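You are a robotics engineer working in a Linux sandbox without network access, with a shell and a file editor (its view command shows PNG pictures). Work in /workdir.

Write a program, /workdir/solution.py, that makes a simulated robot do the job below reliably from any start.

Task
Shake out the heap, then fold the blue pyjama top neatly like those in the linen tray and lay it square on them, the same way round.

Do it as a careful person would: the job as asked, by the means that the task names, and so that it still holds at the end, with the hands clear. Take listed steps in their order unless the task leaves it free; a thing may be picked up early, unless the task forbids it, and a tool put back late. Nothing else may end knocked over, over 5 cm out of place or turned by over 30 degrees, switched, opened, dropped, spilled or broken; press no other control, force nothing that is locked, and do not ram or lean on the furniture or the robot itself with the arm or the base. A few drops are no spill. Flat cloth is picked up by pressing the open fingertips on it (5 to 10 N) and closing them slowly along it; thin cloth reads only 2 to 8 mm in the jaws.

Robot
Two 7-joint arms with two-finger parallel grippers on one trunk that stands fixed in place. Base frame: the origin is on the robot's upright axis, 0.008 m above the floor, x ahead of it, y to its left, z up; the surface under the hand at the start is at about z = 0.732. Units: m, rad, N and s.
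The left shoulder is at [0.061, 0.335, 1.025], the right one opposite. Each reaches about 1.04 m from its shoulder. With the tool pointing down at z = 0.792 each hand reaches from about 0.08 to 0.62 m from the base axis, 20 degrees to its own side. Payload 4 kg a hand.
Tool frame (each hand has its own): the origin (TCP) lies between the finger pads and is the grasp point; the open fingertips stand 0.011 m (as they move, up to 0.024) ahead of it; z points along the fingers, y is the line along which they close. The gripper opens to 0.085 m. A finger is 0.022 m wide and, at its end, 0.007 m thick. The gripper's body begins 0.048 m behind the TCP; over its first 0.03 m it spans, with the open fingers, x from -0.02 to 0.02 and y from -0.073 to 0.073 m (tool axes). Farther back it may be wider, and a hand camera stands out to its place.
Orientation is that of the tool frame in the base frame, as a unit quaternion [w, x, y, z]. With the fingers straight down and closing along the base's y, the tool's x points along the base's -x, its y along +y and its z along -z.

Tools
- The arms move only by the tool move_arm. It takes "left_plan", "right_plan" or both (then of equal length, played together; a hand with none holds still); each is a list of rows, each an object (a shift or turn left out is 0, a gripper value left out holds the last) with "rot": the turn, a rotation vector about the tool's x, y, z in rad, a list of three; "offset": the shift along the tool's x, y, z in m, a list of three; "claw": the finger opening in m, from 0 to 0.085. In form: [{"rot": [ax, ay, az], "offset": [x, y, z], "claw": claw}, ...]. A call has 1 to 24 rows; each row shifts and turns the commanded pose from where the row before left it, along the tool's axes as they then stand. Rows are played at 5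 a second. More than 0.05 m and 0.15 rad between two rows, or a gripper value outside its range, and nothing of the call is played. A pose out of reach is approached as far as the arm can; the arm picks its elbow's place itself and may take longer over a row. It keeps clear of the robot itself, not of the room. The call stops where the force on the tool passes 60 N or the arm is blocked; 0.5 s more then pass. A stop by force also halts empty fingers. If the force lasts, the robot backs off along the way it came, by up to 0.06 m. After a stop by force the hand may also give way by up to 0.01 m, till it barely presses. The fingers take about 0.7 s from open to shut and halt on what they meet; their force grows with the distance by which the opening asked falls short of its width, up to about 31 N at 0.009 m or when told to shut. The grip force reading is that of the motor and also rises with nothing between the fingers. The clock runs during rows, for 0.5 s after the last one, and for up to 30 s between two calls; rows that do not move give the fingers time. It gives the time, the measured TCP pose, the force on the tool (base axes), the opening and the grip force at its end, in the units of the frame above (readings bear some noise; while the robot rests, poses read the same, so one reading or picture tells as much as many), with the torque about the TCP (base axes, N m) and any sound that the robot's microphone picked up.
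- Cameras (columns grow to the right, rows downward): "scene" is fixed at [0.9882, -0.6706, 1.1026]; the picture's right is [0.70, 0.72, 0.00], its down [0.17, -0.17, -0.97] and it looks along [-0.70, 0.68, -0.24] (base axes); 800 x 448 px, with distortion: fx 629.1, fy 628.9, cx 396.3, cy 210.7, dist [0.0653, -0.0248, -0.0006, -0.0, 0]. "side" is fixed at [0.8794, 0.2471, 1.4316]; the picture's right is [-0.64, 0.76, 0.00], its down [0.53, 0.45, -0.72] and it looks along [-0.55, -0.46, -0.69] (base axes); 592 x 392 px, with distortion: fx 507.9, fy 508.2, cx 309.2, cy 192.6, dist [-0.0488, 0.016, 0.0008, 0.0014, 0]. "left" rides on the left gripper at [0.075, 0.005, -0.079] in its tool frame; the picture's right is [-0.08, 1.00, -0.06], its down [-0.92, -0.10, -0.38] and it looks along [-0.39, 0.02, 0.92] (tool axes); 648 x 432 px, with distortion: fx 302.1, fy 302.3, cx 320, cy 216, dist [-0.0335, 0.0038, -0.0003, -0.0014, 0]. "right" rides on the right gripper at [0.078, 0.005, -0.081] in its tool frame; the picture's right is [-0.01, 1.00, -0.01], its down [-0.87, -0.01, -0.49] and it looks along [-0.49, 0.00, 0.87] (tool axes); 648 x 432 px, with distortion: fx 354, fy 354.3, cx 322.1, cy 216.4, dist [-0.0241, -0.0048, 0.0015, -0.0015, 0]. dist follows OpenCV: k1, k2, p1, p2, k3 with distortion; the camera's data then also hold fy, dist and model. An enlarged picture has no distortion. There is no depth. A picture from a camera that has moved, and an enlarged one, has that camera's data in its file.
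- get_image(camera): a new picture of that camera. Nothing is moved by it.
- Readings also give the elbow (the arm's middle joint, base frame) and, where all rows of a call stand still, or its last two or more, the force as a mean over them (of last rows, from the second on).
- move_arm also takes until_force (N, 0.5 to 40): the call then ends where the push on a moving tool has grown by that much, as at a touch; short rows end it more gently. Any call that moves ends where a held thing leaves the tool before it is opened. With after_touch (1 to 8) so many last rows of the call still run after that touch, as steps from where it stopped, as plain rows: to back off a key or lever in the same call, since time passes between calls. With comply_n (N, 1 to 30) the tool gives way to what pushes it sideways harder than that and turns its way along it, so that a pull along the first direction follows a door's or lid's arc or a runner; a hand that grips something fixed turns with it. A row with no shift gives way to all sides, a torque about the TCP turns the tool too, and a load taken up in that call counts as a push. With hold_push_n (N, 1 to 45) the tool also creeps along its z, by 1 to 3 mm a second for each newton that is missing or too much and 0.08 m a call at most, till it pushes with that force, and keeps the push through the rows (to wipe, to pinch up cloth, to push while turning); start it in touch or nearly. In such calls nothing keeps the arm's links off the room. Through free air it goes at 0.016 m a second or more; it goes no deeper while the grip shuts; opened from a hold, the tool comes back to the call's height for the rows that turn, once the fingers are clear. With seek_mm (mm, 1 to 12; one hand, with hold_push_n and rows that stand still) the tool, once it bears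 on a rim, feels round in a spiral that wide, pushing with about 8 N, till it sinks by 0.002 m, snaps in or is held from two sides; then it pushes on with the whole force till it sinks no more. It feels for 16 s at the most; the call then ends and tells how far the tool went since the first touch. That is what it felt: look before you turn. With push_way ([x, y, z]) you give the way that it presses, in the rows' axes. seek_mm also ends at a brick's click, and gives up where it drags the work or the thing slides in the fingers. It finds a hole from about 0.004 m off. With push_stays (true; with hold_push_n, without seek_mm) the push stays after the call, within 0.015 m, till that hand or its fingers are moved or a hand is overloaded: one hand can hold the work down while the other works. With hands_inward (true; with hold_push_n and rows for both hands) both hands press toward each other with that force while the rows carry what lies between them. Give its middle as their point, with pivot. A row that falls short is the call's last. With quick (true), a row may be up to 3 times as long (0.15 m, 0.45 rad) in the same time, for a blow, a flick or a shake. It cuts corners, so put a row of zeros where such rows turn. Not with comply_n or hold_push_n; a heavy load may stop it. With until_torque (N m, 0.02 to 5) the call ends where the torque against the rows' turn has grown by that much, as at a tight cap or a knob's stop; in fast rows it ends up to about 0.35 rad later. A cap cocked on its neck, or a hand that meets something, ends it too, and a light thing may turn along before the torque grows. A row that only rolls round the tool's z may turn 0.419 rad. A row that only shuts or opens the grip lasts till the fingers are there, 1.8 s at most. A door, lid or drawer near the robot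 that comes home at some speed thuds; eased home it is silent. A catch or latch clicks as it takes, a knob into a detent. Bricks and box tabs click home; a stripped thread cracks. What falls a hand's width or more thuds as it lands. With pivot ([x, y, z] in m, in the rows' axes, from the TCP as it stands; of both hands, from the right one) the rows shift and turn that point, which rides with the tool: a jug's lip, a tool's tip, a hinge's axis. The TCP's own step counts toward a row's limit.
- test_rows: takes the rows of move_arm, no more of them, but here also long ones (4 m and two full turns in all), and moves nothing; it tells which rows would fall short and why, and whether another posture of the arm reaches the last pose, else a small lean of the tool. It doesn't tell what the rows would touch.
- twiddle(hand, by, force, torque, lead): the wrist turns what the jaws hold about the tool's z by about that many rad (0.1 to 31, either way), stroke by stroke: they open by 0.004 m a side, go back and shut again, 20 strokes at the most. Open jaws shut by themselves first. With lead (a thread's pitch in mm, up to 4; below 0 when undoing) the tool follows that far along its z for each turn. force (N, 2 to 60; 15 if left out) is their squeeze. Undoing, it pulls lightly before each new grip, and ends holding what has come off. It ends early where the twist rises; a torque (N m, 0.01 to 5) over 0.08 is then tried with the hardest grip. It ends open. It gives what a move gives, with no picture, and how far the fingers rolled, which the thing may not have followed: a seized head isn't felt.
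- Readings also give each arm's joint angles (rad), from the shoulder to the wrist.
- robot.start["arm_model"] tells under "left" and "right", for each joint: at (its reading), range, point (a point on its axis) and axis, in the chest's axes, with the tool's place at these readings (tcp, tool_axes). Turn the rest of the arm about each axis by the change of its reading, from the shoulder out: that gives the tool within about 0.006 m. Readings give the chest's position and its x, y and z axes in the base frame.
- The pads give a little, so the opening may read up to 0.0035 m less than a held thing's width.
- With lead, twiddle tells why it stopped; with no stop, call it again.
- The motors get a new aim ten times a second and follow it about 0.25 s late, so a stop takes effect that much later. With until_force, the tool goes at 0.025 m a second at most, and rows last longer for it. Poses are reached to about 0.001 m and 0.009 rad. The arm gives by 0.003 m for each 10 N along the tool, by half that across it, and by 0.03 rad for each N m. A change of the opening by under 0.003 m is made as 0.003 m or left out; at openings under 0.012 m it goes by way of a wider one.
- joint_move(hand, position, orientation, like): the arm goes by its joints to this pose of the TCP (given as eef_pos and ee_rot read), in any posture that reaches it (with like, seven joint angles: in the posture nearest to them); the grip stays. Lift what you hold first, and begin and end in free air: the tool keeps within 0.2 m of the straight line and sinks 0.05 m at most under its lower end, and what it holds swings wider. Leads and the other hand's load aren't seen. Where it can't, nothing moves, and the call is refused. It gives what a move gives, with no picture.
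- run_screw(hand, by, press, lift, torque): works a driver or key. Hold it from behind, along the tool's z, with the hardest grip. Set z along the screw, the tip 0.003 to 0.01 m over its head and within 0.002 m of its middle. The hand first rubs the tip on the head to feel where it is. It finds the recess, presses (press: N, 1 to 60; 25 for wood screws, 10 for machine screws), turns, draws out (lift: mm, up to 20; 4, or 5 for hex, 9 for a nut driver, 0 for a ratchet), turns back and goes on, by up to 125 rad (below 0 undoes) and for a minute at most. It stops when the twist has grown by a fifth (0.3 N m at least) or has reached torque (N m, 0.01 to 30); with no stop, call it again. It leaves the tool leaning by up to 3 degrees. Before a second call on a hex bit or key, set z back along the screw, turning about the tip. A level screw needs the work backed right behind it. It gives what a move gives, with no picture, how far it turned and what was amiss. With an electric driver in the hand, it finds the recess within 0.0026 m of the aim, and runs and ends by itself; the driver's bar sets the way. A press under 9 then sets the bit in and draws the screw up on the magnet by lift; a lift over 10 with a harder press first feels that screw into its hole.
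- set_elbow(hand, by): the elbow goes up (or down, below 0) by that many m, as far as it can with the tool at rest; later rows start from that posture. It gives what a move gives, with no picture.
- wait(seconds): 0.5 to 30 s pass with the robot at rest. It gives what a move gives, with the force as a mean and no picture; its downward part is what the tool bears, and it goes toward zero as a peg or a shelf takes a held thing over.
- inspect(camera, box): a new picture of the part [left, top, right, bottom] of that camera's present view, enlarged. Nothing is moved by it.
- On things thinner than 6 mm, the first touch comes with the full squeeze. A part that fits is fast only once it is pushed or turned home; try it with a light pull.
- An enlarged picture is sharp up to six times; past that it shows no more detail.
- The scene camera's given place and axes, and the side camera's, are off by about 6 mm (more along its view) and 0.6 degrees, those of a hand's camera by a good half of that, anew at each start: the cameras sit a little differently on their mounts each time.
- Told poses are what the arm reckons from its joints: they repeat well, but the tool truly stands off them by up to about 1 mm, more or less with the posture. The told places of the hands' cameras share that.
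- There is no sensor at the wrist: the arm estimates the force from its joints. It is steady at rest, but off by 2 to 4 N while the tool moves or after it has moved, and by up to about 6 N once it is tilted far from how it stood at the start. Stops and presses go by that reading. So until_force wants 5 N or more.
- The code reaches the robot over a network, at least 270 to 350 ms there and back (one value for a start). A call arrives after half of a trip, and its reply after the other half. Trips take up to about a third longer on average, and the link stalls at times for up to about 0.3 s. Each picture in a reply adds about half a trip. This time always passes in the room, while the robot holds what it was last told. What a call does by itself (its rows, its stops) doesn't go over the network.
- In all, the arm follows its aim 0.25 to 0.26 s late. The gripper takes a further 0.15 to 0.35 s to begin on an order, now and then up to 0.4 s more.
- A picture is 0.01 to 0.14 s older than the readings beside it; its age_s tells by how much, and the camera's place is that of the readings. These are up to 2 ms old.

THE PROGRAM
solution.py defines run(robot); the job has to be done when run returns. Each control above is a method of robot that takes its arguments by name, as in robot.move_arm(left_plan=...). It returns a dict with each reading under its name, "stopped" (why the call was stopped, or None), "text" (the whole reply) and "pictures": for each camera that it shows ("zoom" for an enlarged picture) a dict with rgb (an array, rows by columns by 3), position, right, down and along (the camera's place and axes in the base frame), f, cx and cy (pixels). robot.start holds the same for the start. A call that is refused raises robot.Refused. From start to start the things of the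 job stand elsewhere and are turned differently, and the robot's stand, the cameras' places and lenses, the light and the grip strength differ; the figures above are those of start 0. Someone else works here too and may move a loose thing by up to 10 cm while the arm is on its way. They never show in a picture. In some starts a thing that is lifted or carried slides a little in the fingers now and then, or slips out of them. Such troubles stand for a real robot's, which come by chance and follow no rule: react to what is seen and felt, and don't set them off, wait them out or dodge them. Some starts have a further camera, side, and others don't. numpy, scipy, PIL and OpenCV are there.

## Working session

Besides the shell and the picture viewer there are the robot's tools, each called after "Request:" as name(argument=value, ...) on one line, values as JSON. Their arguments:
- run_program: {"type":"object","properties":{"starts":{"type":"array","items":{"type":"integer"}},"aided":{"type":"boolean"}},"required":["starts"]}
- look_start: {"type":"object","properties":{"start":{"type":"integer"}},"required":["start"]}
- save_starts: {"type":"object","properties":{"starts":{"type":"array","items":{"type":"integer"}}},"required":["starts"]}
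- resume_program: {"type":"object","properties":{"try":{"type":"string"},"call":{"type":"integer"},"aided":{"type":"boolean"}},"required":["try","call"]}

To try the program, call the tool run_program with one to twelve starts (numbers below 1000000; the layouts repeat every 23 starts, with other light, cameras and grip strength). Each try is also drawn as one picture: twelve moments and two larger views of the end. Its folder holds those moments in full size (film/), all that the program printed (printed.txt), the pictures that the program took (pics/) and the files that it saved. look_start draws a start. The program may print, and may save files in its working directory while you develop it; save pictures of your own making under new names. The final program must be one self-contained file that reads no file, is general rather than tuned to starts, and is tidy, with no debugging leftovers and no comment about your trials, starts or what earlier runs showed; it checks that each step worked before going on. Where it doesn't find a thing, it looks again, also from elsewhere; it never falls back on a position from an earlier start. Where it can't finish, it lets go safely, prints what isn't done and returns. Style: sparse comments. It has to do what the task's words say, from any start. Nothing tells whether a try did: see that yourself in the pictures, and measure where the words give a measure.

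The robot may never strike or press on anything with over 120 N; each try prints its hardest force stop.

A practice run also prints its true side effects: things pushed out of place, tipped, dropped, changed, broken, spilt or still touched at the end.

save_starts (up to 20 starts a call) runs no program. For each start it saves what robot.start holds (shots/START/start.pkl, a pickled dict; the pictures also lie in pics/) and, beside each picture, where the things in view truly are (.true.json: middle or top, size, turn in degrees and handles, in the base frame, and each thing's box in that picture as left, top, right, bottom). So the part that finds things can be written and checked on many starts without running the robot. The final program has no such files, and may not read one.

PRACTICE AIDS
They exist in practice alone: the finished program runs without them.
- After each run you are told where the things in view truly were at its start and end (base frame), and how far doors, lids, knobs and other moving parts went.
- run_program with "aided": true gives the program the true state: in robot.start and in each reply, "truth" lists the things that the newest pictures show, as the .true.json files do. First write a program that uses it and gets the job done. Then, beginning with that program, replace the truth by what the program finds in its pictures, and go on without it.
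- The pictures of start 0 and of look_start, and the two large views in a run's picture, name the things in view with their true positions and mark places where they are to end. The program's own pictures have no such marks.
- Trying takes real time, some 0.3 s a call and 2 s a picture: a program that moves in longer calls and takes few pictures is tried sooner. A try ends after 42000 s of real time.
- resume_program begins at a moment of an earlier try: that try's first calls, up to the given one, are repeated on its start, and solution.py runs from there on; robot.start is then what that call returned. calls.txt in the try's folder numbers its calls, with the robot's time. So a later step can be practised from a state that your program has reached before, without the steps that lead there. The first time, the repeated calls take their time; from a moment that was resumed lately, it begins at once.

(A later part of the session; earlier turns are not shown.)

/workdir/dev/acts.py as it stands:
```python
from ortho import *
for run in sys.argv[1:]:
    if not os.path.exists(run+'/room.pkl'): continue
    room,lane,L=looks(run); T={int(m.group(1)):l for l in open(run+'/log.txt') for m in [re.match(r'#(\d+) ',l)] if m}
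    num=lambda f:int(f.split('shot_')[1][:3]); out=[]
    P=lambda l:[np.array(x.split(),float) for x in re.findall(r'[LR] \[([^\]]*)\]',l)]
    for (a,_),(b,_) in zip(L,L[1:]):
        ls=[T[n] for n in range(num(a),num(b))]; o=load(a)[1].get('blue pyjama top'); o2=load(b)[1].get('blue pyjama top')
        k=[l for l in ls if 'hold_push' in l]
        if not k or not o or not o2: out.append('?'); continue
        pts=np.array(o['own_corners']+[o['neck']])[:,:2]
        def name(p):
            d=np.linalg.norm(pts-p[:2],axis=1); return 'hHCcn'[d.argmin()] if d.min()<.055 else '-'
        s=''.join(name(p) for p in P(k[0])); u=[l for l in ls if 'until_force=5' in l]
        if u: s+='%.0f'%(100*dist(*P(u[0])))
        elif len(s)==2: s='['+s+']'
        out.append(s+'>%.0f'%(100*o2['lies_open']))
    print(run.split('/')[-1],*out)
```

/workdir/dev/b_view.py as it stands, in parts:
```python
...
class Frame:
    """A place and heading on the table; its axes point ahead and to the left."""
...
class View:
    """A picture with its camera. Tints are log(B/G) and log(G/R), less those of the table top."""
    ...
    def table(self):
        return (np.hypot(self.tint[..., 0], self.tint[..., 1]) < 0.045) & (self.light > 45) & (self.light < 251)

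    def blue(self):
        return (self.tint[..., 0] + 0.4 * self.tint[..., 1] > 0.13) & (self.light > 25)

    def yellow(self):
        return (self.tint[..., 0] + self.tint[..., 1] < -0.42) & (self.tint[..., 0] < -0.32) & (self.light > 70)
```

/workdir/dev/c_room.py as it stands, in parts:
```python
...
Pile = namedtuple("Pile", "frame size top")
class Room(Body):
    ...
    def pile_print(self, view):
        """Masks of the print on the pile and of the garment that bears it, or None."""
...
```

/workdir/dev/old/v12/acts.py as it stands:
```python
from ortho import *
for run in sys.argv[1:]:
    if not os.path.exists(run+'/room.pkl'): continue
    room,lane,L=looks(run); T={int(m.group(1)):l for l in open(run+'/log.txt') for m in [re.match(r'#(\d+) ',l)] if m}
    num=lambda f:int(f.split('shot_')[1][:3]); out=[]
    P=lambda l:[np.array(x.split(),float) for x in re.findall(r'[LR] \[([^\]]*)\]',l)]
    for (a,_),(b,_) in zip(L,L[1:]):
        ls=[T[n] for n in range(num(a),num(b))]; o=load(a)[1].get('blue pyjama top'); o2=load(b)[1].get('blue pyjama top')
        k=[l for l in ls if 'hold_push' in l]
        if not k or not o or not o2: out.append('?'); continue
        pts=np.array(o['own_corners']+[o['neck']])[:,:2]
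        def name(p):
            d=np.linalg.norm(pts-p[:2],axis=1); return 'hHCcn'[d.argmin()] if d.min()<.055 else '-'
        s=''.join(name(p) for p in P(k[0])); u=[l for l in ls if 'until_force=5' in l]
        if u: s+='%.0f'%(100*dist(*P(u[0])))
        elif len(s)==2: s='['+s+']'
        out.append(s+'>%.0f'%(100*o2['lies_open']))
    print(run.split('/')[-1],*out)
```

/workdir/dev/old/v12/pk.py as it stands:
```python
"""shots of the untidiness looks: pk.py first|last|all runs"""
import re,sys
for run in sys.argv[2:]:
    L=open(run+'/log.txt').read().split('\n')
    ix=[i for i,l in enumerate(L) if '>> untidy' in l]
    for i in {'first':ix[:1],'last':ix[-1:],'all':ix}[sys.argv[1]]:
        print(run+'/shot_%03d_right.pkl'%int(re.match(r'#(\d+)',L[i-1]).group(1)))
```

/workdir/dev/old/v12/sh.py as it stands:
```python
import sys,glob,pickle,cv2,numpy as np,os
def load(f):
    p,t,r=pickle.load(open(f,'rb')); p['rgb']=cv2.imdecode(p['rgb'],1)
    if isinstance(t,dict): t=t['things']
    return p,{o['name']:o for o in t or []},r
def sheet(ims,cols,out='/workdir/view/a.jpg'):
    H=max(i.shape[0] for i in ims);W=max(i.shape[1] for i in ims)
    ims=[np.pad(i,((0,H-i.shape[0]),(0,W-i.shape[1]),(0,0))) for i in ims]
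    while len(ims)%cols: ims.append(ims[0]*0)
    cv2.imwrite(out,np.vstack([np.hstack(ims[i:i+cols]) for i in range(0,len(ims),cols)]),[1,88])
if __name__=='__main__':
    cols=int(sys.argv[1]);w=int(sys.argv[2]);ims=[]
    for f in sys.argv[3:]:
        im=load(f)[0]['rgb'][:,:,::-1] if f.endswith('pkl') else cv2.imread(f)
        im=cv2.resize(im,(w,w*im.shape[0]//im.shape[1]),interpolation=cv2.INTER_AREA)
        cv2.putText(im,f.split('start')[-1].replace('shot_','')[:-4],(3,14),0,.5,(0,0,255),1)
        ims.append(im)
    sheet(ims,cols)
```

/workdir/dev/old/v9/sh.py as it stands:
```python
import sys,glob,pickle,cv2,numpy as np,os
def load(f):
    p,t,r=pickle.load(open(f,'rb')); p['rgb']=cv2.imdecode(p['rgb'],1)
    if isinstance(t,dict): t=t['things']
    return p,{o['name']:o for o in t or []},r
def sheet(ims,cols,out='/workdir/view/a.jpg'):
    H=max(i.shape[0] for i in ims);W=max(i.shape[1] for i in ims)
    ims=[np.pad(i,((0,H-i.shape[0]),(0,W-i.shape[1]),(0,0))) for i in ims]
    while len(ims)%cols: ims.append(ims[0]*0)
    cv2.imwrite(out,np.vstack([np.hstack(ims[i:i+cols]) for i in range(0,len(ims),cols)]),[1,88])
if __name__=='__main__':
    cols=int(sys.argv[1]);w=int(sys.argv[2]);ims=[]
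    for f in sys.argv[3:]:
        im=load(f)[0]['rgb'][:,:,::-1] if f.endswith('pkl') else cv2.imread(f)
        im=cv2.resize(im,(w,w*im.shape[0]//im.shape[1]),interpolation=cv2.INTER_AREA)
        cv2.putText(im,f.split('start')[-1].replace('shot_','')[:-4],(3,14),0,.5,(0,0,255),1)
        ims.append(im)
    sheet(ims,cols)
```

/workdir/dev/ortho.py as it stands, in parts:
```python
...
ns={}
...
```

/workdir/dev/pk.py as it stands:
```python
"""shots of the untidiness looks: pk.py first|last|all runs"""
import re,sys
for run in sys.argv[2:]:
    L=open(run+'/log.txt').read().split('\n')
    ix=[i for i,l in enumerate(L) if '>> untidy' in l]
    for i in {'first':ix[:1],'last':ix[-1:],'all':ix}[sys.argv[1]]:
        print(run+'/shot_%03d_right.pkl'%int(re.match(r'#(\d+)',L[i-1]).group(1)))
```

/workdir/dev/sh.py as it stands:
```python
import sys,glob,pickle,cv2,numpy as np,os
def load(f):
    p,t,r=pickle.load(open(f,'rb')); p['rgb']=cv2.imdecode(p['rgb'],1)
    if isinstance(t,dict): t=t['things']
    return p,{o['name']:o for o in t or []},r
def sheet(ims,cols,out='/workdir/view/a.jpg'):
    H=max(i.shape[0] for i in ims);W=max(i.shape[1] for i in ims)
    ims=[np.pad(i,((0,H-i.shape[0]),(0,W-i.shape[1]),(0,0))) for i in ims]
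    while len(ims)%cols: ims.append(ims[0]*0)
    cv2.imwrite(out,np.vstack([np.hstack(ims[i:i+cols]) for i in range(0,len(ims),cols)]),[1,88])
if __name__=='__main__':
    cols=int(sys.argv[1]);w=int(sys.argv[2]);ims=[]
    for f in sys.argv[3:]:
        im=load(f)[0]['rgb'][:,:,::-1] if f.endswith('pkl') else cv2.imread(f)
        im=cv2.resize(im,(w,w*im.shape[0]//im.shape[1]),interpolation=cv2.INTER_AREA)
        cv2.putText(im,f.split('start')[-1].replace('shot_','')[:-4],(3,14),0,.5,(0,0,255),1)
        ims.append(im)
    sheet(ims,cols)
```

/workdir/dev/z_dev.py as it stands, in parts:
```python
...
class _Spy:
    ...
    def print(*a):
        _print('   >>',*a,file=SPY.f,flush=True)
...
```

Request:
run_program(starts=[25,26,27,31,33,34,35,38,39,40,41,42], aided=true)

```text
start 25: the program ran to its end; ended at 497 s after 174 calls; force stops 0; side effects: none; picture: runs/018_start25/film.png
truly, at the start (base frame, m): blue pyjama top middle [0.649, -0.071, 0.767], its own corners (two of the hem, then the upper outer ends) [[0.652, -0.124, 0.738], [0.636, -0.078, 0.739], [0.651, 0.036, 0.74], [0.734, -0.121, 0.738]], the middle of its top edge [0.613, -0.029, 0.769], 20% lying open; folded green pyjama top middle [0.619, -0.458, 0.773], turned -101.0 degrees; folded pink pyjama top middle [0.616, -0.472, 0.752], turned -103.0 degrees; linen tray middle [0.617, -0.462, 0.742], turned -102.0 degrees; wash tub middle [0.774, 0.264, 0.782], turned -102.0 degrees
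truly, at the end (base frame, m): blue pyjama top middle [0.62, -0.453, 0.8], its own corners (two of the hem, then the upper outer ends) [[0.711, -0.405, 0.811], [0.686, -0.497, 0.802], [0.678, -0.418, 0.814], [0.668, -0.47, 0.789]], the middle of its top edge [0.729, -0.469, 0.786], 28% lying open
real 3708

start 26: the program ran to its end; ended at 553 s after 196 calls; force stops 0; side effects: none; picture: runs/018_start26/film.png
truly, at the start (base frame, m): blue pyjama top middle [0.63, -0.088, 0.774], its own corners (two of the hem, then the upper outer ends) [[0.634, -0.141, 0.744], [0.621, -0.09, 0.744], [0.647, 0.022, 0.75], [0.704, -0.124, 0.743]], the middle of its top edge [0.595, -0.059, 0.788], 19% lying open; folded green pyjama top middle [0.635, -0.352, 0.778], turned -94.0 degrees; folded pink pyjama top middle [0.633, -0.362, 0.757], turned -97.0 degrees; linen tray middle [0.633, -0.357, 0.748], turned -96.0 degrees
truly, at the end (base frame, m): blue pyjama top middle [0.634, -0.346, 0.807], its own corners (two of the hem, then the upper outer ends) [[0.713, -0.298, 0.793], [0.696, -0.396, 0.79], [0.7, -0.332, 0.807], [0.679, -0.345, 0.798]], the middle of its top edge [0.746, -0.341, 0.79], 27% lying open
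real 4014

start 27: the program ran to its end; ended at 1445 s after 484 calls; force stops 0; side effects: none; picture: runs/018_start27/film.png
truly, at the start (base frame, m): blue pyjama top middle [0.589, -0.024, 0.767], its own corners (two of the hem, then the upper outer ends) [[0.644, 0.014, 0.74], [0.575, -0.023, 0.74], [0.522, -0.119, 0.74], [0.468, -0.038, 0.745]], the middle of its top edge [0.604, -0.049, 0.784], 21% lying open; wash tub middle [0.806, 0.307, 0.784], turned -86.0 degrees; folded green pyjama top middle [0.608, -0.401, 0.775], turned -88.0 degrees; folded pink pyjama top middle [0.609, -0.408, 0.754], turned -90.0 degrees; linen tray middle [0.607, -0.406, 0.744], turned -89.0 degrees
truly, at the end (base frame, m): blue pyjama top middle [0.605, -0.393, 0.8], its own corners (two of the hem, then the upper outer ends) [[0.678, -0.343, 0.796], [0.663, -0.442, 0.793], [0.668, -0.374, 0.808], [0.682, -0.391, 0.789]], the middle of its top edge [0.723, -0.393, 0.799], 28% lying open
real 9948

start 31: the program ran to its end; ended at 621 s after 223 calls; force stops 0; side effects: none; picture: runs/018_start31/film.png
truly, at the start (base frame, m): blue pyjama top middle [0.607, -0.061, 0.758], its own corners (two of the hem, then the upper outer ends) [[0.616, 0.003, 0.732], [0.6, -0.072, 0.756], [0.555, 0.029, 0.732], [0.681, -0.171, 0.732]], the middle of its top edge [0.513, -0.033, 0.732], 21% lying open; folded green pyjama top middle [0.563, -0.381, 0.767], turned -101.0 degrees; folded pink pyjama top middle [0.559, -0.395, 0.746], turned -103.0 degrees; linen tray middle [0.561, -0.385, 0.736], turned -102.0 degrees
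truly, at the end (base frame, m): blue pyjama top middle [0.562, -0.385, 0.79], its own corners (two of the hem, then the upper outer ends) [[0.66, -0.35, 0.779], [0.639, -0.447, 0.783], [0.619, -0.363, 0.796], [0.615, -0.396, 0.789]], the middle of its top edge [0.676, -0.401, 0.778], 28% lying open
real 4748

start 33: the program ran to its end; ended at 1501 s after 540 calls; force stops 0; side effects: none; picture: runs/018_start33/film.png
truly, at the start (base frame, m): blue pyjama top middle [0.609, -0.024, 0.777], its own corners (two of the hem, then the upper outer ends) [[0.57, -0.015, 0.748], [0.643, -0.002, 0.748], [0.679, -0.015, 0.751], [0.59, 0.066, 0.748]], the middle of its top edge [0.692, -0.022, 0.765], 20% lying open; folded green pyjama top middle [0.696, -0.407, 0.783], turned -85.0 degrees; folded pink pyjama top middle [0.695, -0.415, 0.762], turned -88.0 degrees; linen tray middle [0.695, -0.412, 0.752], turned -86.0 degrees; wash tub middle [0.755, 0.329, 0.792], turned -98.0 degrees
truly, at the end (base frame, m): blue pyjama top middle [0.622, 0.067, 0.755], its own corners (two of the hem, then the upper outer ends) [[0.397, 0.08, 0.748], [0.402, 0.035, 0.749], [0.735, 0.074, 0.752], [0.709, 0.024, 0.754]], the middle of its top edge [0.814, 0.075, 0.749], 44% lying open
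real 9528

start 34: the program ran to its end; ended at 696 s after 243 calls; force stops 0; side effects: none; picture: runs/018_start34/film.png
truly, at the start (base frame, m): blue pyjama top middle [0.636, -0.103, 0.768], its own corners (two of the hem, then the upper outer ends) [[0.636, -0.046, 0.736], [0.65, -0.088, 0.736], [0.647, -0.184, 0.736], [0.546, -0.061, 0.736]], the middle of its top edge [0.663, -0.158, 0.752], 20% lying open; folded green pyjama top middle [0.575, -0.434, 0.771], turned -76.0 degrees; folded pink pyjama top middle [0.577, -0.439, 0.75], turned -79.0 degrees; linen tray middle [0.575, -0.439, 0.74], turned -77.0 degrees
truly, at the end (base frame, m): blue pyjama top middle [0.583, -0.433, 0.796], its own corners (two of the hem, then the upper outer ends) [[0.648, -0.363, 0.79], [0.695, -0.469, 0.787], [0.611, -0.43, 0.805], [0.626, -0.439, 0.797]], the middle of its top edge [0.688, -0.412, 0.783], 27% lying open
real 5492

start 35: the program ran to its end; ended at 1134 s after 388 calls; force stops 0; side effects: none; picture: runs/018_start35/film.png
truly, at the start (base frame, m): blue pyjama top middle [0.678, -0.137, 0.78], its own corners (two of the hem, then the upper outer ends) [[0.615, -0.174, 0.751], [0.658, -0.172, 0.752], [0.745, -0.162, 0.75], [0.603, -0.094, 0.75]], the middle of its top edge [0.727, -0.114, 0.753], 18% lying open; folded green pyjama top middle [0.629, -0.476, 0.785], turned -117.0 degrees; folded pink pyjama top middle [0.622, -0.477, 0.764], turned -120.0 degrees; linen tray middle [0.625, -0.479, 0.755], turned -118.0 degrees
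truly, at the end (base frame, m): blue pyjama top middle [0.616, -0.464, 0.812], its own corners (two of the hem, then the upper outer ends) [[0.714, -0.438, 0.798], [0.662, -0.539, 0.802], [0.65, -0.486, 0.809], [0.647, -0.502, 0.813]], the middle of its top edge [0.721, -0.522, 0.797], 29% lying open
real 8200

start 38: the program ran to its end; ended at 983 s after 333 calls; force stops 0; side effects: none; picture: runs/018_start38/film.png
truly, at the start (base frame, m): blue pyjama top middle [0.667, -0.034, 0.773], its own corners (two of the hem, then the upper outer ends) [[0.732, -0.039, 0.745], [0.651, -0.033, 0.745], [0.583, 0.032, 0.744], [0.712, -0.122, 0.744]], the middle of its top edge [0.566, -0.027, 0.748], 22% lying open; folded green pyjama top middle [0.637, -0.364, 0.779], turned -91.0 degrees; folded pink pyjama top middle [0.636, -0.376, 0.758], turned -93.0 degrees; linen tray middle [0.636, -0.369, 0.749], turned -92.0 degrees
truly, at the end (base frame, m): blue pyjama top middle [0.638, -0.364, 0.807], its own corners (two of the hem, then the upper outer ends) [[0.728, -0.304, 0.796], [0.726, -0.409, 0.798], [0.686, -0.347, 0.823], [0.69, -0.376, 0.798]], the middle of its top edge [0.741, -0.372, 0.791], 28% lying open
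real 7250

start 39: the program ran to its end; ended at 452 s after 164 calls; force stops 0; side effects: none; picture: runs/018_start39/film.png
truly, at the start (base frame, m): blue pyjama top middle [0.634, -0.022, 0.768], its own corners (two of the hem, then the upper outer ends) [[0.653, -0.097, 0.739], [0.631, -0.046, 0.74], [0.566, 0.031, 0.739], [0.709, -0.03, 0.739]], the middle of its top edge [0.609, 0.041, 0.748], 19% lying open; folded green pyjama top middle [0.663, -0.348, 0.774], turned -93.0 degrees; folded pink pyjama top middle [0.661, -0.36, 0.753], turned -96.0 degrees; linen tray middle [0.662, -0.353, 0.743], turned -94.0 degrees; wash tub middle [0.789, 0.329, 0.783], turned -89.0 degrees
truly, at the end (base frame, m): blue pyjama top middle [0.659, -0.353, 0.805], its own corners (two of the hem, then the upper outer ends) [[0.736, -0.326, 0.809], [0.725, -0.421, 0.786], [0.711, -0.401, 0.791], [0.703, -0.35, 0.807]], the middle of its top edge [0.765, -0.35, 0.787], 26% lying open
real 3423

start 40: the program ran to its end; ended at 897 s after 319 calls; force stops 0; side effects: none; picture: runs/018_start40/film.png
truly, at the start (base frame, m): blue pyjama top middle [0.661, -0.082, 0.769], its own corners (two of the hem, then the upper outer ends) [[0.672, -0.04, 0.736], [0.687, -0.091, 0.736], [0.66, -0.199, 0.736], [0.607, -0.038, 0.736]], the middle of its top edge [0.658, -0.112, 0.791], 18% lying open
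truly, at the end (base frame, m): blue pyjama top middle [0.641, -0.483, 0.799], its own corners (two of the hem, then the upper outer ends) [[0.732, -0.464, 0.79], [0.705, -0.553, 0.789], [0.708, -0.477, 0.804], [0.66, -0.494, 0.794]], the middle of its top edge [0.752, -0.475, 0.784], 28% lying open
real 6878

start 41: the program ran to its end; ended at 505 s after 182 calls; force stops 0; side effects: none; picture: runs/018_start41/film.png
truly, at the start (base frame, m): blue pyjama top middle [0.657, -0.081, 0.776], its own corners (two of the hem, then the upper outer ends) [[0.627, -0.108, 0.747], [0.666, -0.096, 0.786], [0.693, -0.189, 0.747], [0.599, -0.009, 0.747]], the middle of its top edge [0.733, -0.116, 0.751], 19% lying open; folded green pyjama top middle [0.632, -0.445, 0.782], turned -112.0 degrees; folded pink pyjama top middle [0.627, -0.45, 0.761], turned -115.0 degrees; linen tray middle [0.629, -0.449, 0.751], turned -114.0 degrees; wash tub middle [0.815, 0.227, 0.791], turned -78.0 degrees
truly, at the end (base frame, m): blue pyjama top middle [0.628, -0.448, 0.808], its own corners (two of the hem, then the upper outer ends) [[0.716, -0.438, 0.797], [0.655, -0.505, 0.813], [0.71, -0.437, 0.809], [0.641, -0.488, 0.802]], the middle of its top edge [0.737, -0.489, 0.793], 28% lying open
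real 3927

start 42: the program ran to its end; ended at 1112 s after 380 calls; force stops 0; side effects: none; picture: runs/018_start42/film.png
truly, at the start (base frame, m): blue pyjama top middle [0.607, -0.072, 0.768], its own corners (two of the hem, then the upper outer ends) [[0.545, -0.07, 0.741], [0.579, -0.08, 0.741], [0.688, -0.146, 0.741], [0.506, -0.07, 0.74]], the middle of its top edge [0.676, -0.07, 0.743], 20% lying open; folded green pyjama top middle [0.662, -0.453, 0.776], turned -105.0 degrees; folded pink pyjama top middle [0.658, -0.462, 0.754], turned -108.0 degrees; wash tub middle [0.784, 0.276, 0.784], turned -106.0 degrees; linen tray middle [0.659, -0.458, 0.745], turned -106.0 degrees
truly, at the end (base frame, m): blue pyjama top middle [0.646, 0.066, 0.749], its own corners (two of the hem, then the upper outer ends) [[0.421, 0.092, 0.741], [0.429, 0.052, 0.741], [0.753, 0.083, 0.745], [0.733, 0.032, 0.746]], the middle of its top edge [0.836, 0.068, 0.741], 41% lying open
real 8647
```

```bash
cd /workdir/runs; for s in 25 26 27 31 33 34 35 38 39 40 41 42; do echo "== $s"; grep -E '>> (Trying|untidy|edge|strip|Not)' 018_start$s/log.txt | cut -c7-110 | sed -E 's/(\.[0-9]{3})[0-9]+/\1/g'; done; cd ../dev;  python3 acts.py ../runs/018_start*; python3 meas.py $(python3 pk.py all ../runs/018_start*)
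```

```text
== 25
edge [ 0.012  0.009  0.001 -0.001]
edge [-0.005  0.005 -0.003  0.007]
strip [0.444 0.188] 0.0 0.842 0.042 0.047
untidy [ 0.599  0.519 -0.172  0.119  0.427  0.637  0.016 -0.623  0.25   0.57   0.421  0.195]
== 26
Trying again: the fingers caught no cloth
Trying again: the fingers caught no cloth
edge [-0.001  0.006  0.005 -0.004]
edge [-0.017  0.006 -0.003 -0.001]
strip [0.452 0.174] -7.75 0.901 0.042 0.050
untidy [ 0.787 -0.055 -0.151  0.217  0.636  0.162 -0.052 -0.186  0.37   0.2    0.404  0.321]
== 27
Trying again: the fingers caught no cloth
edge [0.006 0.008 0.004 0.003]
edge [-0.001  0.005  0.001  0.011]
strip [0.441 0.177] 6.75 0.930 0.042 0.044
untidy [ 0.48   1.146  0.024 -0.006  0.504  1.14   0.3   -0.72  -0.32   1.254  0.154  0.219]
Trying again: the top does not lie neatly on the pile
edge [ 0.006  0.004 -0.005 -0.002]
Trying again: a side fell over the front
Trying again: the top slipped from the fingers
Trying again: the top slipped from the fingers
edge [ 0.003  0.001  0.    -0.004]
edge [ 0.009  0.011 -0.008  0.003]
strip [0.438 0.173] 3.75 0.897 0.043 0.045
untidy [ 0.475  0.576  0.247 -0.111  0.722  0.465  0.178 -0.621 -0.73   0.934  0.274  0.333]
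== 31
edge [-0.004  0.013  0.007 -0.002]
edge [0.002 0.003 0.004 0.   ]
strip [0.424 0.17 ] -1.25 0.926 0.042 0.034
untidy [ 0.411 -0.201 -0.256  0.177  0.155 -0.024  0.154  0.369  0.437  0.376  0.688  0.205]
== 33
edge [ 0.005  0.004 -0.001 -0.003]
edge [ 0.008  0.003 -0.006  0.001]
Trying again: the folded tops were not found
Trying again: the top slipped from the fingers
edge [ 0.007  0.003 -0.005 -0.   ]
edge [ 0.007  0.003 -0.005 -0.   ]
Trying again: the folded tops were not found
Trying again: the top slipped from the fingers
edge [ 0.013  0.004 -0.007  0.   ]
edge [ 0.002  0.004 -0.012  0.002]
Trying again: the folded tops were not found
Not done: the top does not lie neatly folded on the pile
== 34
edge [ 0.006  0.004 -0.003  0.004]
edge [ 0.006  0.003 -0.007  0.004]
strip [0.44  0.169] -2.5 0.920 0.043 0.046
untidy [ 0.445 -0.185 -0.341  0.446  0.104  0.261  0.219 -0.179 -0.206  0.418  0.824  0.113]
== 35
edge [ 0.003  0.007 -0.     0.001]
edge [0.003 0.004 0.    0.004]
strip [0.438 0.17 ] -1.0 0.917 0.042 0.043
untidy [ 0.521  1.011 -0.    -0.141  0.52   0.87   0.08  -0.665 -0.52   1.6    0.314  0.296]
Trying again: the top does not lie neatly on the pile
edge [0.011 0.01  0.003 0.007]
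edge [ 0.001  0.008 -0.001 -0.001]
strip [0.435 0.17 ] -1.5 0.922 0.042 0.043
untidy [ 0.429  0.293  0.111  0.257  0.54   0.55   0.047 -0.019 -0.323  0.502  0.903  0.354]
== 38
edge [0.005 0.003 0.002 0.003]
edge [-0.002  0.018  0.002  0.002]
Trying again: a side was not folded straight
edge [-0.     0.003  0.002 -0.002]
edge [0.    0.015 0.003 0.001]
Trying again: a side was not folded straight
edge [ 0.001  0.003  0.002 -0.   ]
edge [-0.003  0.006 -0.001  0.006]
strip [0.44  0.179] 7.25 0.872 0.043 0.039
untidy [ 0.38   0.455 -0.207  0.197  0.173  0.652  0.123 -0.378 -0.361  0.898  0.421  0.147]
== 39
edge [0.004 0.009 0.003 0.002]
edge [0.005 0.014 0.002 0.003]
strip [0.444 0.178] -1.0 0.870 0.042 0.044
untidy [ 0.335 -0.168 -0.28   0.554  0.054  0.386  0.134  0.555  0.852  0.165  0.785  0.304]
== 40
edge [-0.003  0.005  0.012 -0.002]
edge [ 0.001  0.006  0.01  -0.   ]
strip [0.446 0.176] -5.5 0.901 0.046 0.038
untidy [ 0.309  0.292 -0.025  0.094  0.284  0.386  0.353  0.699  1.276  0.589  0.313  0.292]
Trying again: the top does not lie neatly on the pile
edge [-0.005  0.003  0.011 -0.002]
edge [-0.006  0.007  0.013 -0.005]
strip [0.439 0.177] -6.0 0.929 0.042 0.038
untidy [ 0.3    0.343 -0.051  0.318  0.249  0.661  0.176  0.706  0.684  0.339  0.343  0.258]
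== 41
edge [ 0.009  0.002  0.001 -0.003]
edge [ 0.003  0.011 -0.004  0.003]
strip [0.437 0.176] -0.25 0.889 0.042 0.042
untidy [ 0.398 -0.338  0.002  0.443  0.399  0.105  0.464  0.101  0.088  0.333  0.612  0.124]
== 42
edge [ 0.006  0.004  0.002 -0.004]
Trying again: a side fell over the front
edge [ 0.008  0.005 -0.003 -0.005]
Trying again: a side fell over the front
edge [ 0.004  0.004  0.002 -0.007]
Trying again: a side fell over the front
Not done: the top does not lie neatly folded on the pile
Not done: the tub is not where it should be
018_start25 C>40 Ch44>44 c>32 cH47>57 cC46>65 [hH]>84 [--]>85 [n-]>64 [--]>46
018_start26 c>38 Cc44>72 [Hh]>72 [Hh]>72 H>41 Hc46>62 [Cc]>66 [Hh]>90 [hH]>91 [c-]>90 [n-]>66 [--]>46
018_start27 C>38 cC45>61 hC47>57 c>39 cC45>67 [hH]>85 [--]>85 [--]>87 [--]>68 [-c]>48 [--]>30 ->31 c>42 hC47>40 hn47>50 c>43 cC46>67 [hH]>83 [--]>89 [--]>70 [--]>47 ? h-35>28 h>36 -n39>59 -C44>60 c>40 cC43>34 c-43>57 h>38 nH40>63 cH47>57 C>36 -C37>63 [hH]>79 [--]>86 [n-]>65 [-c]>45
018_start31 c>38 Hc47>57 Hn39>56 h>31 hC46>57 hn43>58 H>36 Hc47>66 Cc47>69 [Hh]>90 [hH]>93 [-C]>89 [--]>67 [--]>47
018_start33 c>36 cC41>67 [hH]>84 [-C]>89 [hH]>93 [-C]>87 [--]>66 [--]>45 ? h>35 hC44>56 [h-]>27 n>32 hn39>70 Hn47>53 h>37 hC42>71 c-46>66 [hH]>82 [c-]>85 [--]>65 [--]>44 ? H>35 H-43>53 Hc45>67 C>30 Ch47>52 Cc47>70 [Hh]>90 [hH]>93 [--]>31 H>41 cH47>58 cC47>69 [hH]>85 [c-]>83 [--]>66 [-n]>44
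018_start34 ->21 c>27 cC38>38 h>32 nh40>33 nH42>38 C>35 Ch47>66 Cc46>69 [Hh]>90 [hH]>90 [--]>85 [hH]>92 [--]>86 [--]>65 [--]>46
018_start35 c>34 H-35>38 Hc46>57 C>38 -c46>66 [Hh]>89 [hH]>92 [-C]>90 [--]>66 [--]>47 [--]>29 H>29 hn44>50 Hn39>57 h>39 hn43>55 hC44>39 H>40 Hn44>54 hn43>65 H>43 Hc48>70 [Cc]>68 [Hh]>91 [hH]>93 [c-]>85 [--]>66 [-c]>46
018_start38 C>40 Cc46>67 [Hh]>93 [hH]>96 [--]>89 [n-]>67 [--]>48 [--]>54 [hH]>67 hn43>63 C>42 [hC]>69 c-45>64 [hH]>91 [--]>87 [n-]>68 [--]>47 [n-]>65 [hH]>75 c>50 -C44>63 [hH]>93 [--]>88 [n-]>67 [--]>47
018_start39 C>35 Ch42>47 Cc36>74 [Hh]>85 [hH]>87 [cC]>86 [--]>64 [--]>47
018_start40 C>43 hC41>41 cC44>32 h>42 hC47>55 cC43>66 [hH]>85 [--]>87 [n-]>67 [--]>47 [--]>28 c>35 h-41>49 hn39>61 C>38 hC47>66 cC46>68 [hH]>86 [--]>85 [n-]>65 [--]>50
018_start41 C>39 c-35>70 cC40>58 h>35 hC47>65 cC47>68 [hH]>87 [--]>88 [--]>66 [--]>46
018_start42 c>34 -c42>63 [Hh]>92 [hH]>91 [--]>89 [--]>70 [--]>45 ? h-33>46 c>32 c-40>50 cC45>44 h>33 hn44>46 c-33>64 c>37 Hc44>56 Cc41>63 [Hh]>90 [hH]>90 [c-]>89 [--]>68 [--]>43 ? H>36 HC42>50 hn39>70 C>34 hC47>60 cC45>70 [hH]>85 [-C]>86 [--]>68 [--]>45
25_148     gre dsize [ 2. 13.] turn 0 fill 0.90 far,near,l,r [12. -4. 13.  4.] w 175 183 201 207 neck [110.   7.] hem [79. 65.] [ 73. -29.] thick 45 0.28
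26_170     gre dsize [3. 5.] turn -2 fill 0.91 far,near,l,r [17. -5. -2.  8.] w 182 186 193 187 neck [110.  19.] hem [73. 59.] [ 65. -42.] thick 46 0.27
27_151     gre dsize [ 5. 25.] turn 0 fill 0.88 far,near,l,r [ 3.  8. 30. -2.] w 181 191 218 216 neck [111.   4.] hem [61. 80.] [ 61. -38.] thick 46 0.3
27_457     gre dsize [9. 7.] turn 3 fill 0.89 far,near,l,r [ 2. 12. 19. -6.] w 172 181 195 199 neck [113.  -2.] hem [69. 49.] [ 51. -50.] thick 38 0.28
31_197     gre dsize [-5. -6.] turn -3 fill 0.92 far,near,l,r [ 6. -6. -7.  7.] w 168 173 181 187 neck [114.   7.] hem [88. 54.] [ 86. -45.] thick 34 0.28
34_213     gre dsize [-6.  3.] turn 2 fill 0.91 far,near,l,r [ 12. -12.  -4.  10.] w 170 171 185 196 neck [111. -10.] hem [85. 48.] [103. -67.] thick 39 0.27
35_156     gre dsize [ 6. 17.] turn 4 fill 0.86 far,near,l,r [10.  3. 26. -3.] w 167 176 195 211 neck [113.   6.] hem [72. 61.] [ 63. -25.] thick 40 0.29
35_361     gre dsize [ 4. 10.] turn 4 fill 0.88 far,near,l,r [8. 6. 9. 6.] w 168 183 189 201 neck [112.  -4.] hem [68. 68.] [ 67. -44.] thick 42 0.28
38_307     gre dsize [-3. 15.] turn -1 fill 0.89 far,near,l,r [10. -8. 12.  8.] w 176 183 194 207 neck [104.  -5.] hem [90. 62.] [ 90. -42.] thick 47 0.28
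39_137     gre dsize [-7.  7.] turn -0 fill 0.89 far,near,l,r [  9. -11.  -7.  18.] w 173 183 195 198 neck [103.   6.] hem [73. 29.] [ 68. -67.] thick 50 0.26
40_155     gre dsize [1. 7.] turn 0 fill 0.92 far,near,l,r [4. 2. 8. 5.] w 178 185 196 198 neck [105.  29.] hem [95. 63.] [ 49. -75.] thick 40 0.28
40_293     gre dsize [-4. 13.] turn -2 fill 0.93 far,near,l,r [2. 1. 8. 9.] w 181 195 205 204 neck [105.  19.] hem [84. 28.] [ 65. -64.] thick 41 0.28
41_156     gre dsize [ 3. -2.] turn -1 fill 0.93 far,near,l,r [ 3.  5. -7. 10.] w 167 177 184 190 neck [111.  -4.] hem [74. 36.] [ 41. -48.] thick 40 0.28
```

View /workdir/view/a.jpg

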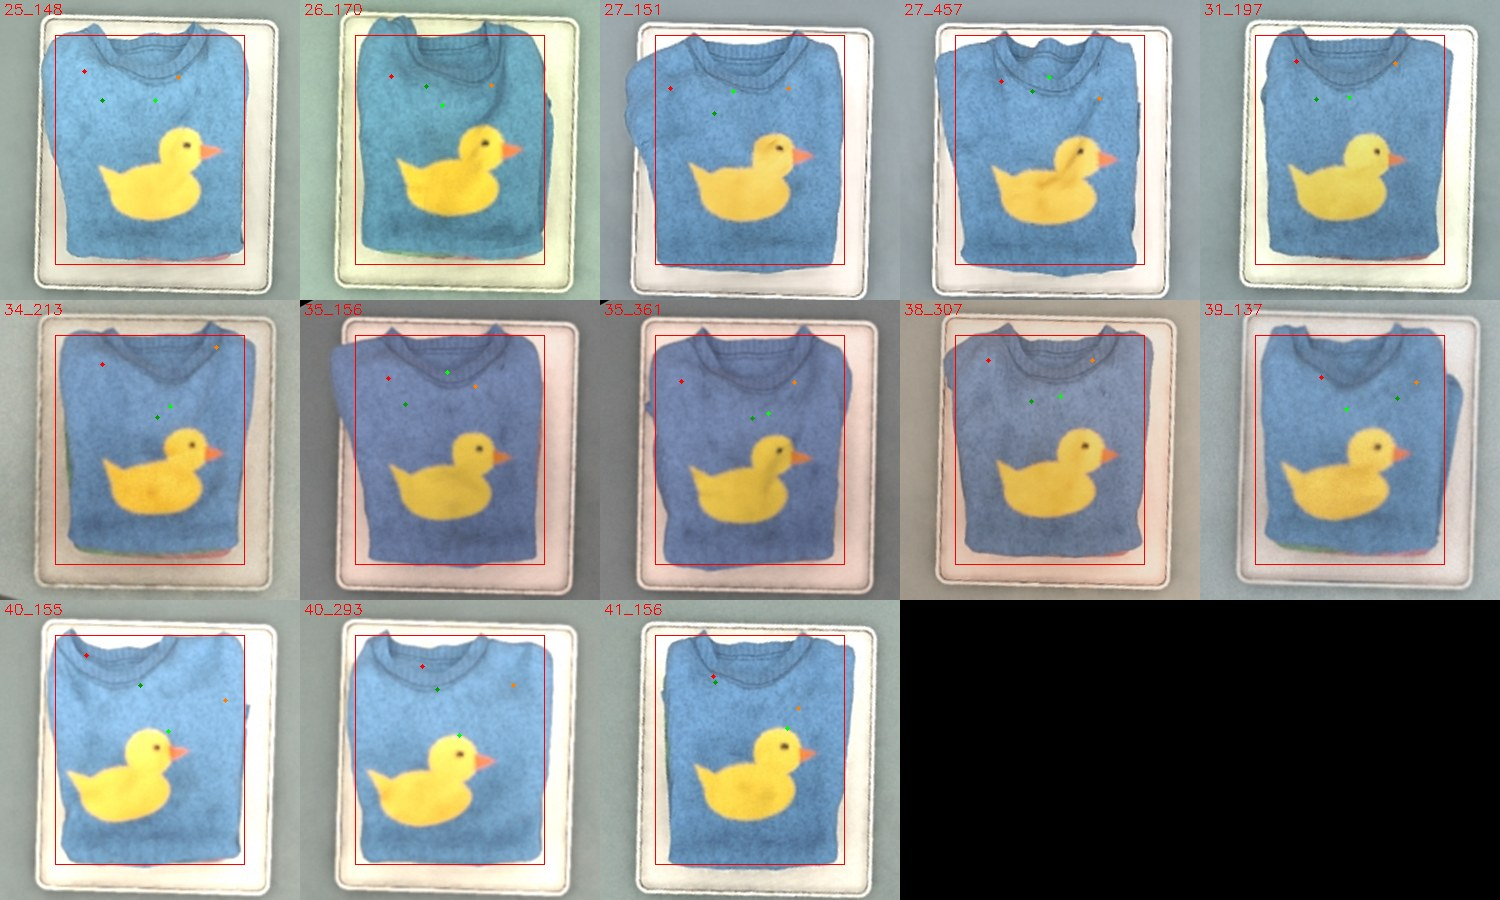

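```bash
cd /workdir/runs; grep -B40 -m1 'were not found' 018_start33/log.txt | grep -E 'get_image|>>' | cut -c1-60 | tr '\n' ' '; echo; grep -B3  'fell over' 018_start{42,27}/log.txt | grep -E 'get_image' | cut -c1-30| tr '\n' ' '; echo; grep -B1 -E '>> (tub|Not)' 018_start42/log.txt | cut -c1-100; tail -22 018_start42/log.txt | sed -e 's/ ey[-0-9.]* q\[[^]]*\]//g' -e 's/\[[0-9]*s\] //' -e 's/_plan//g' | cut -c1-150
```

```text
#126 [2643s] t=None get_image camera=right #128 [2645s] t=None get_image camera=right #130 [2647s] t=None get_image camera=right #132 [2650s] t=None get_image camera=right #134 [2652s] t=None get_image camera=right #136 [2654s] t=None get_image camera=right    >> tray [ 0.697 -0.408] 3.3881263420036065 [0.288 0.247]  #142 [2667s] t=None get_image camera=right    >> tray [ 0.688 -0.243] 3.3881263420036065 [0.294 0.254]  #144 [2670s] t=None get_image camera=right #146 [2672s] t=None get_image camera=right #148 [2675s] t=None get_image camera=right #150 [2677s] t=None get_image camera=right #152 [2680s] t=None get_image camera=right #154 [2682s] t=None get_image camera=right #156 [2684s] t=None get_image camera=right #158 [2687s] t=None get_image camera=right #160 [2689s] t=None get_image camera=right #162 [2692s] t=None get_image camera=right    >> Trying again: the folded tops were not found 
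018_start42/log.txt-#96 [2200s 018_start42/log.txt-#97 [2200s 018_start42/log.txt-#242 [6424 018_start42/log.txt-#243 [6425 018_start42/log.txt-#340 [8520 018_start42/log.txt-#341 [8521 018_start27/log.txt-#262 [6156 018_start27/log.txt-#263 [6157 
#19 [32s] t=None get_image camera=left
   >> tub [0.786 0.278] -16.75 [0.252 0.323]
--
#29 [61s] t=None get_image camera=left
   >> tub [1.017 0.279] -0.25 [0.21  0.322]
--
#342 [8523s] t=1025.5 move_arm left_plan=4 right_plan=4 | L [0.434 0.193 1.371] F[ 0.3 -0.7 -2.6] w3
   >> Not done: the top does not lie neatly folded on the pile
--
#346 [8528s] t=None get_image camera=left
   >> tub [1.017 0.28 ] -0.25 [0.21 0.32]
--
#355 [8611s] t=None get_image camera=left
   >> tub [0.771 0.241] -17.25 [0.252 0.403]
--
#363 [8623s] t=None get_image camera=left
   >> tub [0.771 0.241] -17.25 [0.253 0.403]
--
#371 [8634s] t=None get_image camera=left
   >> tub [0.771 0.24 ] -17.25 [0.253 0.403]
--
#379 [8646s] t=None get_image camera=left
   >> tub [0.771 0.243] -17.75 [0.252 0.406]
   >> Not done: the tub is not where it should be
#363 t=None get_image camera=left
   >> tub [0.771 0.241] -17.25 [0.253 0.403]
#364 t=1080.0 move_arm left=4 quick=True | L [0.652 0.071 0.898] F[ 0.   0.  -2.4] w45.1
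#365 t=1084.0 move_arm left=8 until_force=8 | L [0.652 0.071 0.819] F[-0.6  0.9 -1.8] w45.1
#366 t=1086.2 move_arm left=2 | L [0.652 0.071 0.819] F[-0.6  0.9 -1.7] w0.0
#367 t=1088.2 move_arm left=3 | L [0.64  0.071 0.899] F[ 1.5 -0.9 -3.2] w40.0
#368 t=1090.5 move_arm left=3 right=3 quick=True | L [0.582 0.292 1.176] F[ 0.  -1.6 -3. ] w85.1 | R [ 0.5  -0.38  1.24] F[ 1.1  3.8 -1.7] w85.1
#369 t=None get_image camera=left
#370 t=1092.9 move_arm left=1 right=1 quick=True | L [0.676 0.243 1.176] F[ 0.4  0.2 -2.5] w85.1 | R [ 0.5  -0.38  1.24] F[ 1.8  1.6 -2.3] w85.1
#371 t=None get_image camera=left
   >> tub [0.771 0.24 ] -17.25 [0.253 0.403]
#372 t=1096.3 move_arm left=4 quick=True | L [0.651 0.069 0.898] F[ 0.2  0.4 -3.5] w45.1
#373 t=1100.3 move_arm left=8 until_force=8 | L [0.651 0.071 0.818] F[ 0.7  0.6 -2.3] w45.1
#374 t=1102.5 move_arm left=2 | L [0.651 0.071 0.818] F[ 0.5  0.  -2.8] w0.0
#375 t=1104.5 move_arm left=3 | L [0.64  0.071 0.898] F[ 0.3 -0.8 -3.4] w40.0
#376 t=1107.4 move_arm left=3 right=3 quick=True | L [0.582 0.291 1.176] F[-0.4 -0.5 -3. ] w85.1 | R [ 0.5   -0.38   1.239] F[ 1.7  2.1 -3.8] w85.1
#377 t=None get_image camera=left
#378 t=1109.2 move_arm left=1 right=1 quick=True | L [0.677 0.242 1.175] F[-0.2  1.3 -3.6] w85.1 | R [ 0.5  -0.38  1.24] F[ 1.1  2.2 -3.8] w85.1
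#379 t=None get_image camera=left
   >> tub [0.771 0.243] -17.75 [0.252 0.406]
   >> Not done: the tub is not where it should be
#380 t=1111.7 move_arm left=2 right=2 quick=True | L [0.5   0.321 1.239] F[-0.3 -0.8 -2.1] w85.1 | R [ 0.5   -0.38   1.239] F[ 1.6  2.6 -3. ] w85.1
```

```bash
cd /workdir/dev; python3 sh.py 3 500 ../runs/018_start33/shot_{126,144,146}_right.pkl ../runs/018_start42/shot_{096_left,243_right,355_left}.pkl ../runs/018_start27/shot_262_left.pkl ../runs/018_start42/shot_{340_left,341_right}.pkl
```

```text
(no output)
```

View /workdir/view/a.jpg

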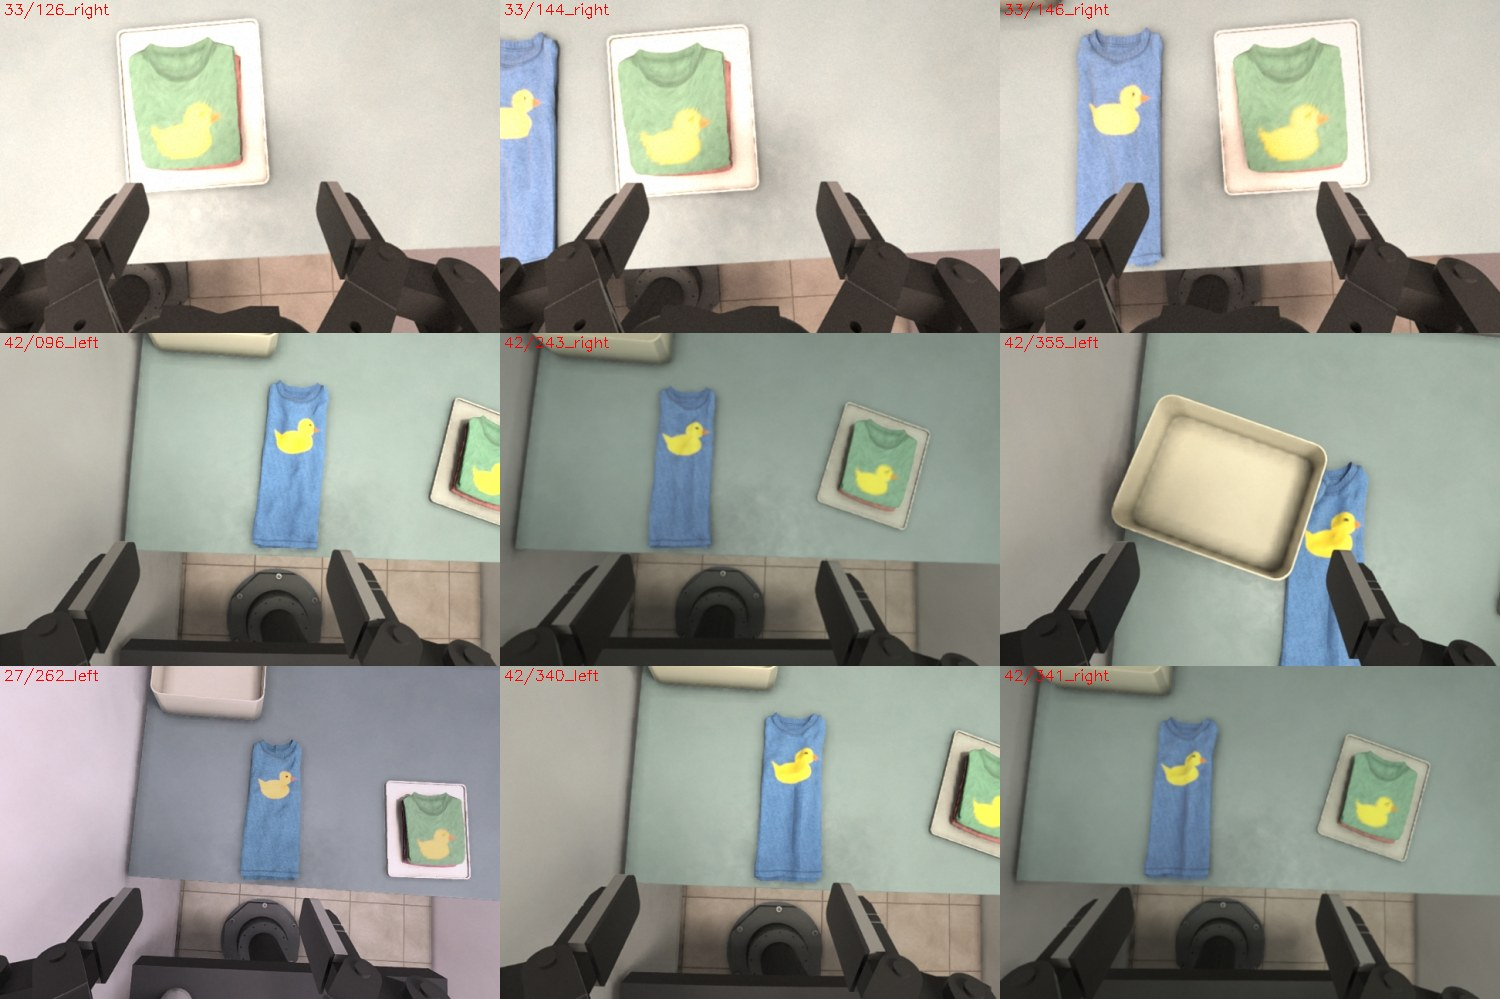

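```bash
cd /workdir/dev; cat data.py; cat > t19.py <<'E'
from data import *
def job(run):
    room=pickle.load(open(run+'/room.pkl','rb'))
    b=ns['Hands'].__new__(ns['Hands']); b.z=room['z']; b.depth=room['depth']; b.corner=Frame(*room['corner']); b.lane=Frame(*room['lane']); p=room['pile']; b.pile=Pile(Frame(p[0],p[1]),p[2],room['z']+.043); b.tints=room['tints']; return b
if __name__=='__main__':
  run='../runs/018_start33'; b=job(run); ims=[]; print(b.tints)
  for n in (126,144,146):
    p,t,r=load(run+'/shot_%03d_right.pkl'%n); v=View(p,b.tints['right'])
    im=p['rgb'][:,:,::-1].copy(); o=im.copy(); o[v.table()]=(0,200,0); o[v.blue()]=(255,0,0); o[v.yellow()]=(0,0,255)
    f=b.pile_print(v)
    if f: im[f[1]]//=2; im[f[0]]=(0,0,255)
    ims+=[im,o]
    print(v.tint[120,230 if n<146 else 370],v.tint[180,230 if n<146 else 370],v.rgb[180,230 if n<146 else 370])
  sheet([cv2.resize(i,None,fx=.6,fy=.6) for i in ims[::2]+ims[1::2]],3)
E
python3 t19.py
```

```text
"""Collect the silhouettes of all looks: python3 data.py run..."""
from ortho import *
for f in('b2_shirt.py','c_room.py','d_hands.py'): exec(open('/workdir/dev/'+f).read(),ns)
globals().update({k:v for k,v in ns.items() if not k.startswith('__')})
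DB='/workdir/dev/looks.pkl'
D=pickle.load(open(DB,'rb')) if os.path.exists(DB) else {}
def un(d): return np.unpackbits(d['mask'])[:GRID.shape[0]*GRID.shape[1]].reshape(GRID.shape[:2])>0
def draw(im,lane,pts,col,closed=False,r=6):
    a=lane.into(np.array(pts)); p=np.c_[(KW['v'][1]-a[:,1])/KW['res'],(KW['u'][1]-a[:,0])/KW['res']]
    if closed: cv2.polylines(im,[np.round(p*8).astype(np.int32)],True,col,1,cv2.LINE_AA,3)
    else:
        for q in p: cv2.circle(im,tuple(int(x) for x in q),r,col,2)
if __name__=='__main__':
  for run in sys.argv[1:]:
    if not os.path.exists(run+'/room.pkl'): continue
    room,lane,L=looks(run)
    for pair in L:
        key=pair[0].split('runs/')[1]
        if key in D: continue
        b=Hands.__new__(Hands); b.corner=Frame(*room['corner']); b.depth=room['depth']; s=b.silhouette([View(load(f)[0],room['tints'][h]) for h,f in zip(HANDS,pair)],room['z']+.006)
        D[key]=dict(mask=np.packbits(s.mask),mark=np.zeros((0,2)) if s.mark is None else np.tile(s.mark,(501,1)).astype(np.float32),truth=load(pair[0])[1].get('blue pyjama top'),room=room,pair=pair)
  pickle.dump(D,open(DB,'wb')); print(len(D))
{'left': array([-0.10843496,  0.03871074], dtype=float32), 'right': array([-0.0535301 , -0.01949771], dtype=float32)}
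[-0.18635428  0.16148598] [-0.28385174  0.02054103] [255 255 181]
[-0.17538655  0.14828427] [-0.34700882  0.01949961] [255 255 171]
[-0.18161976  0.16474564] [-0.4847232   0.00996668] [255 253 145]
```

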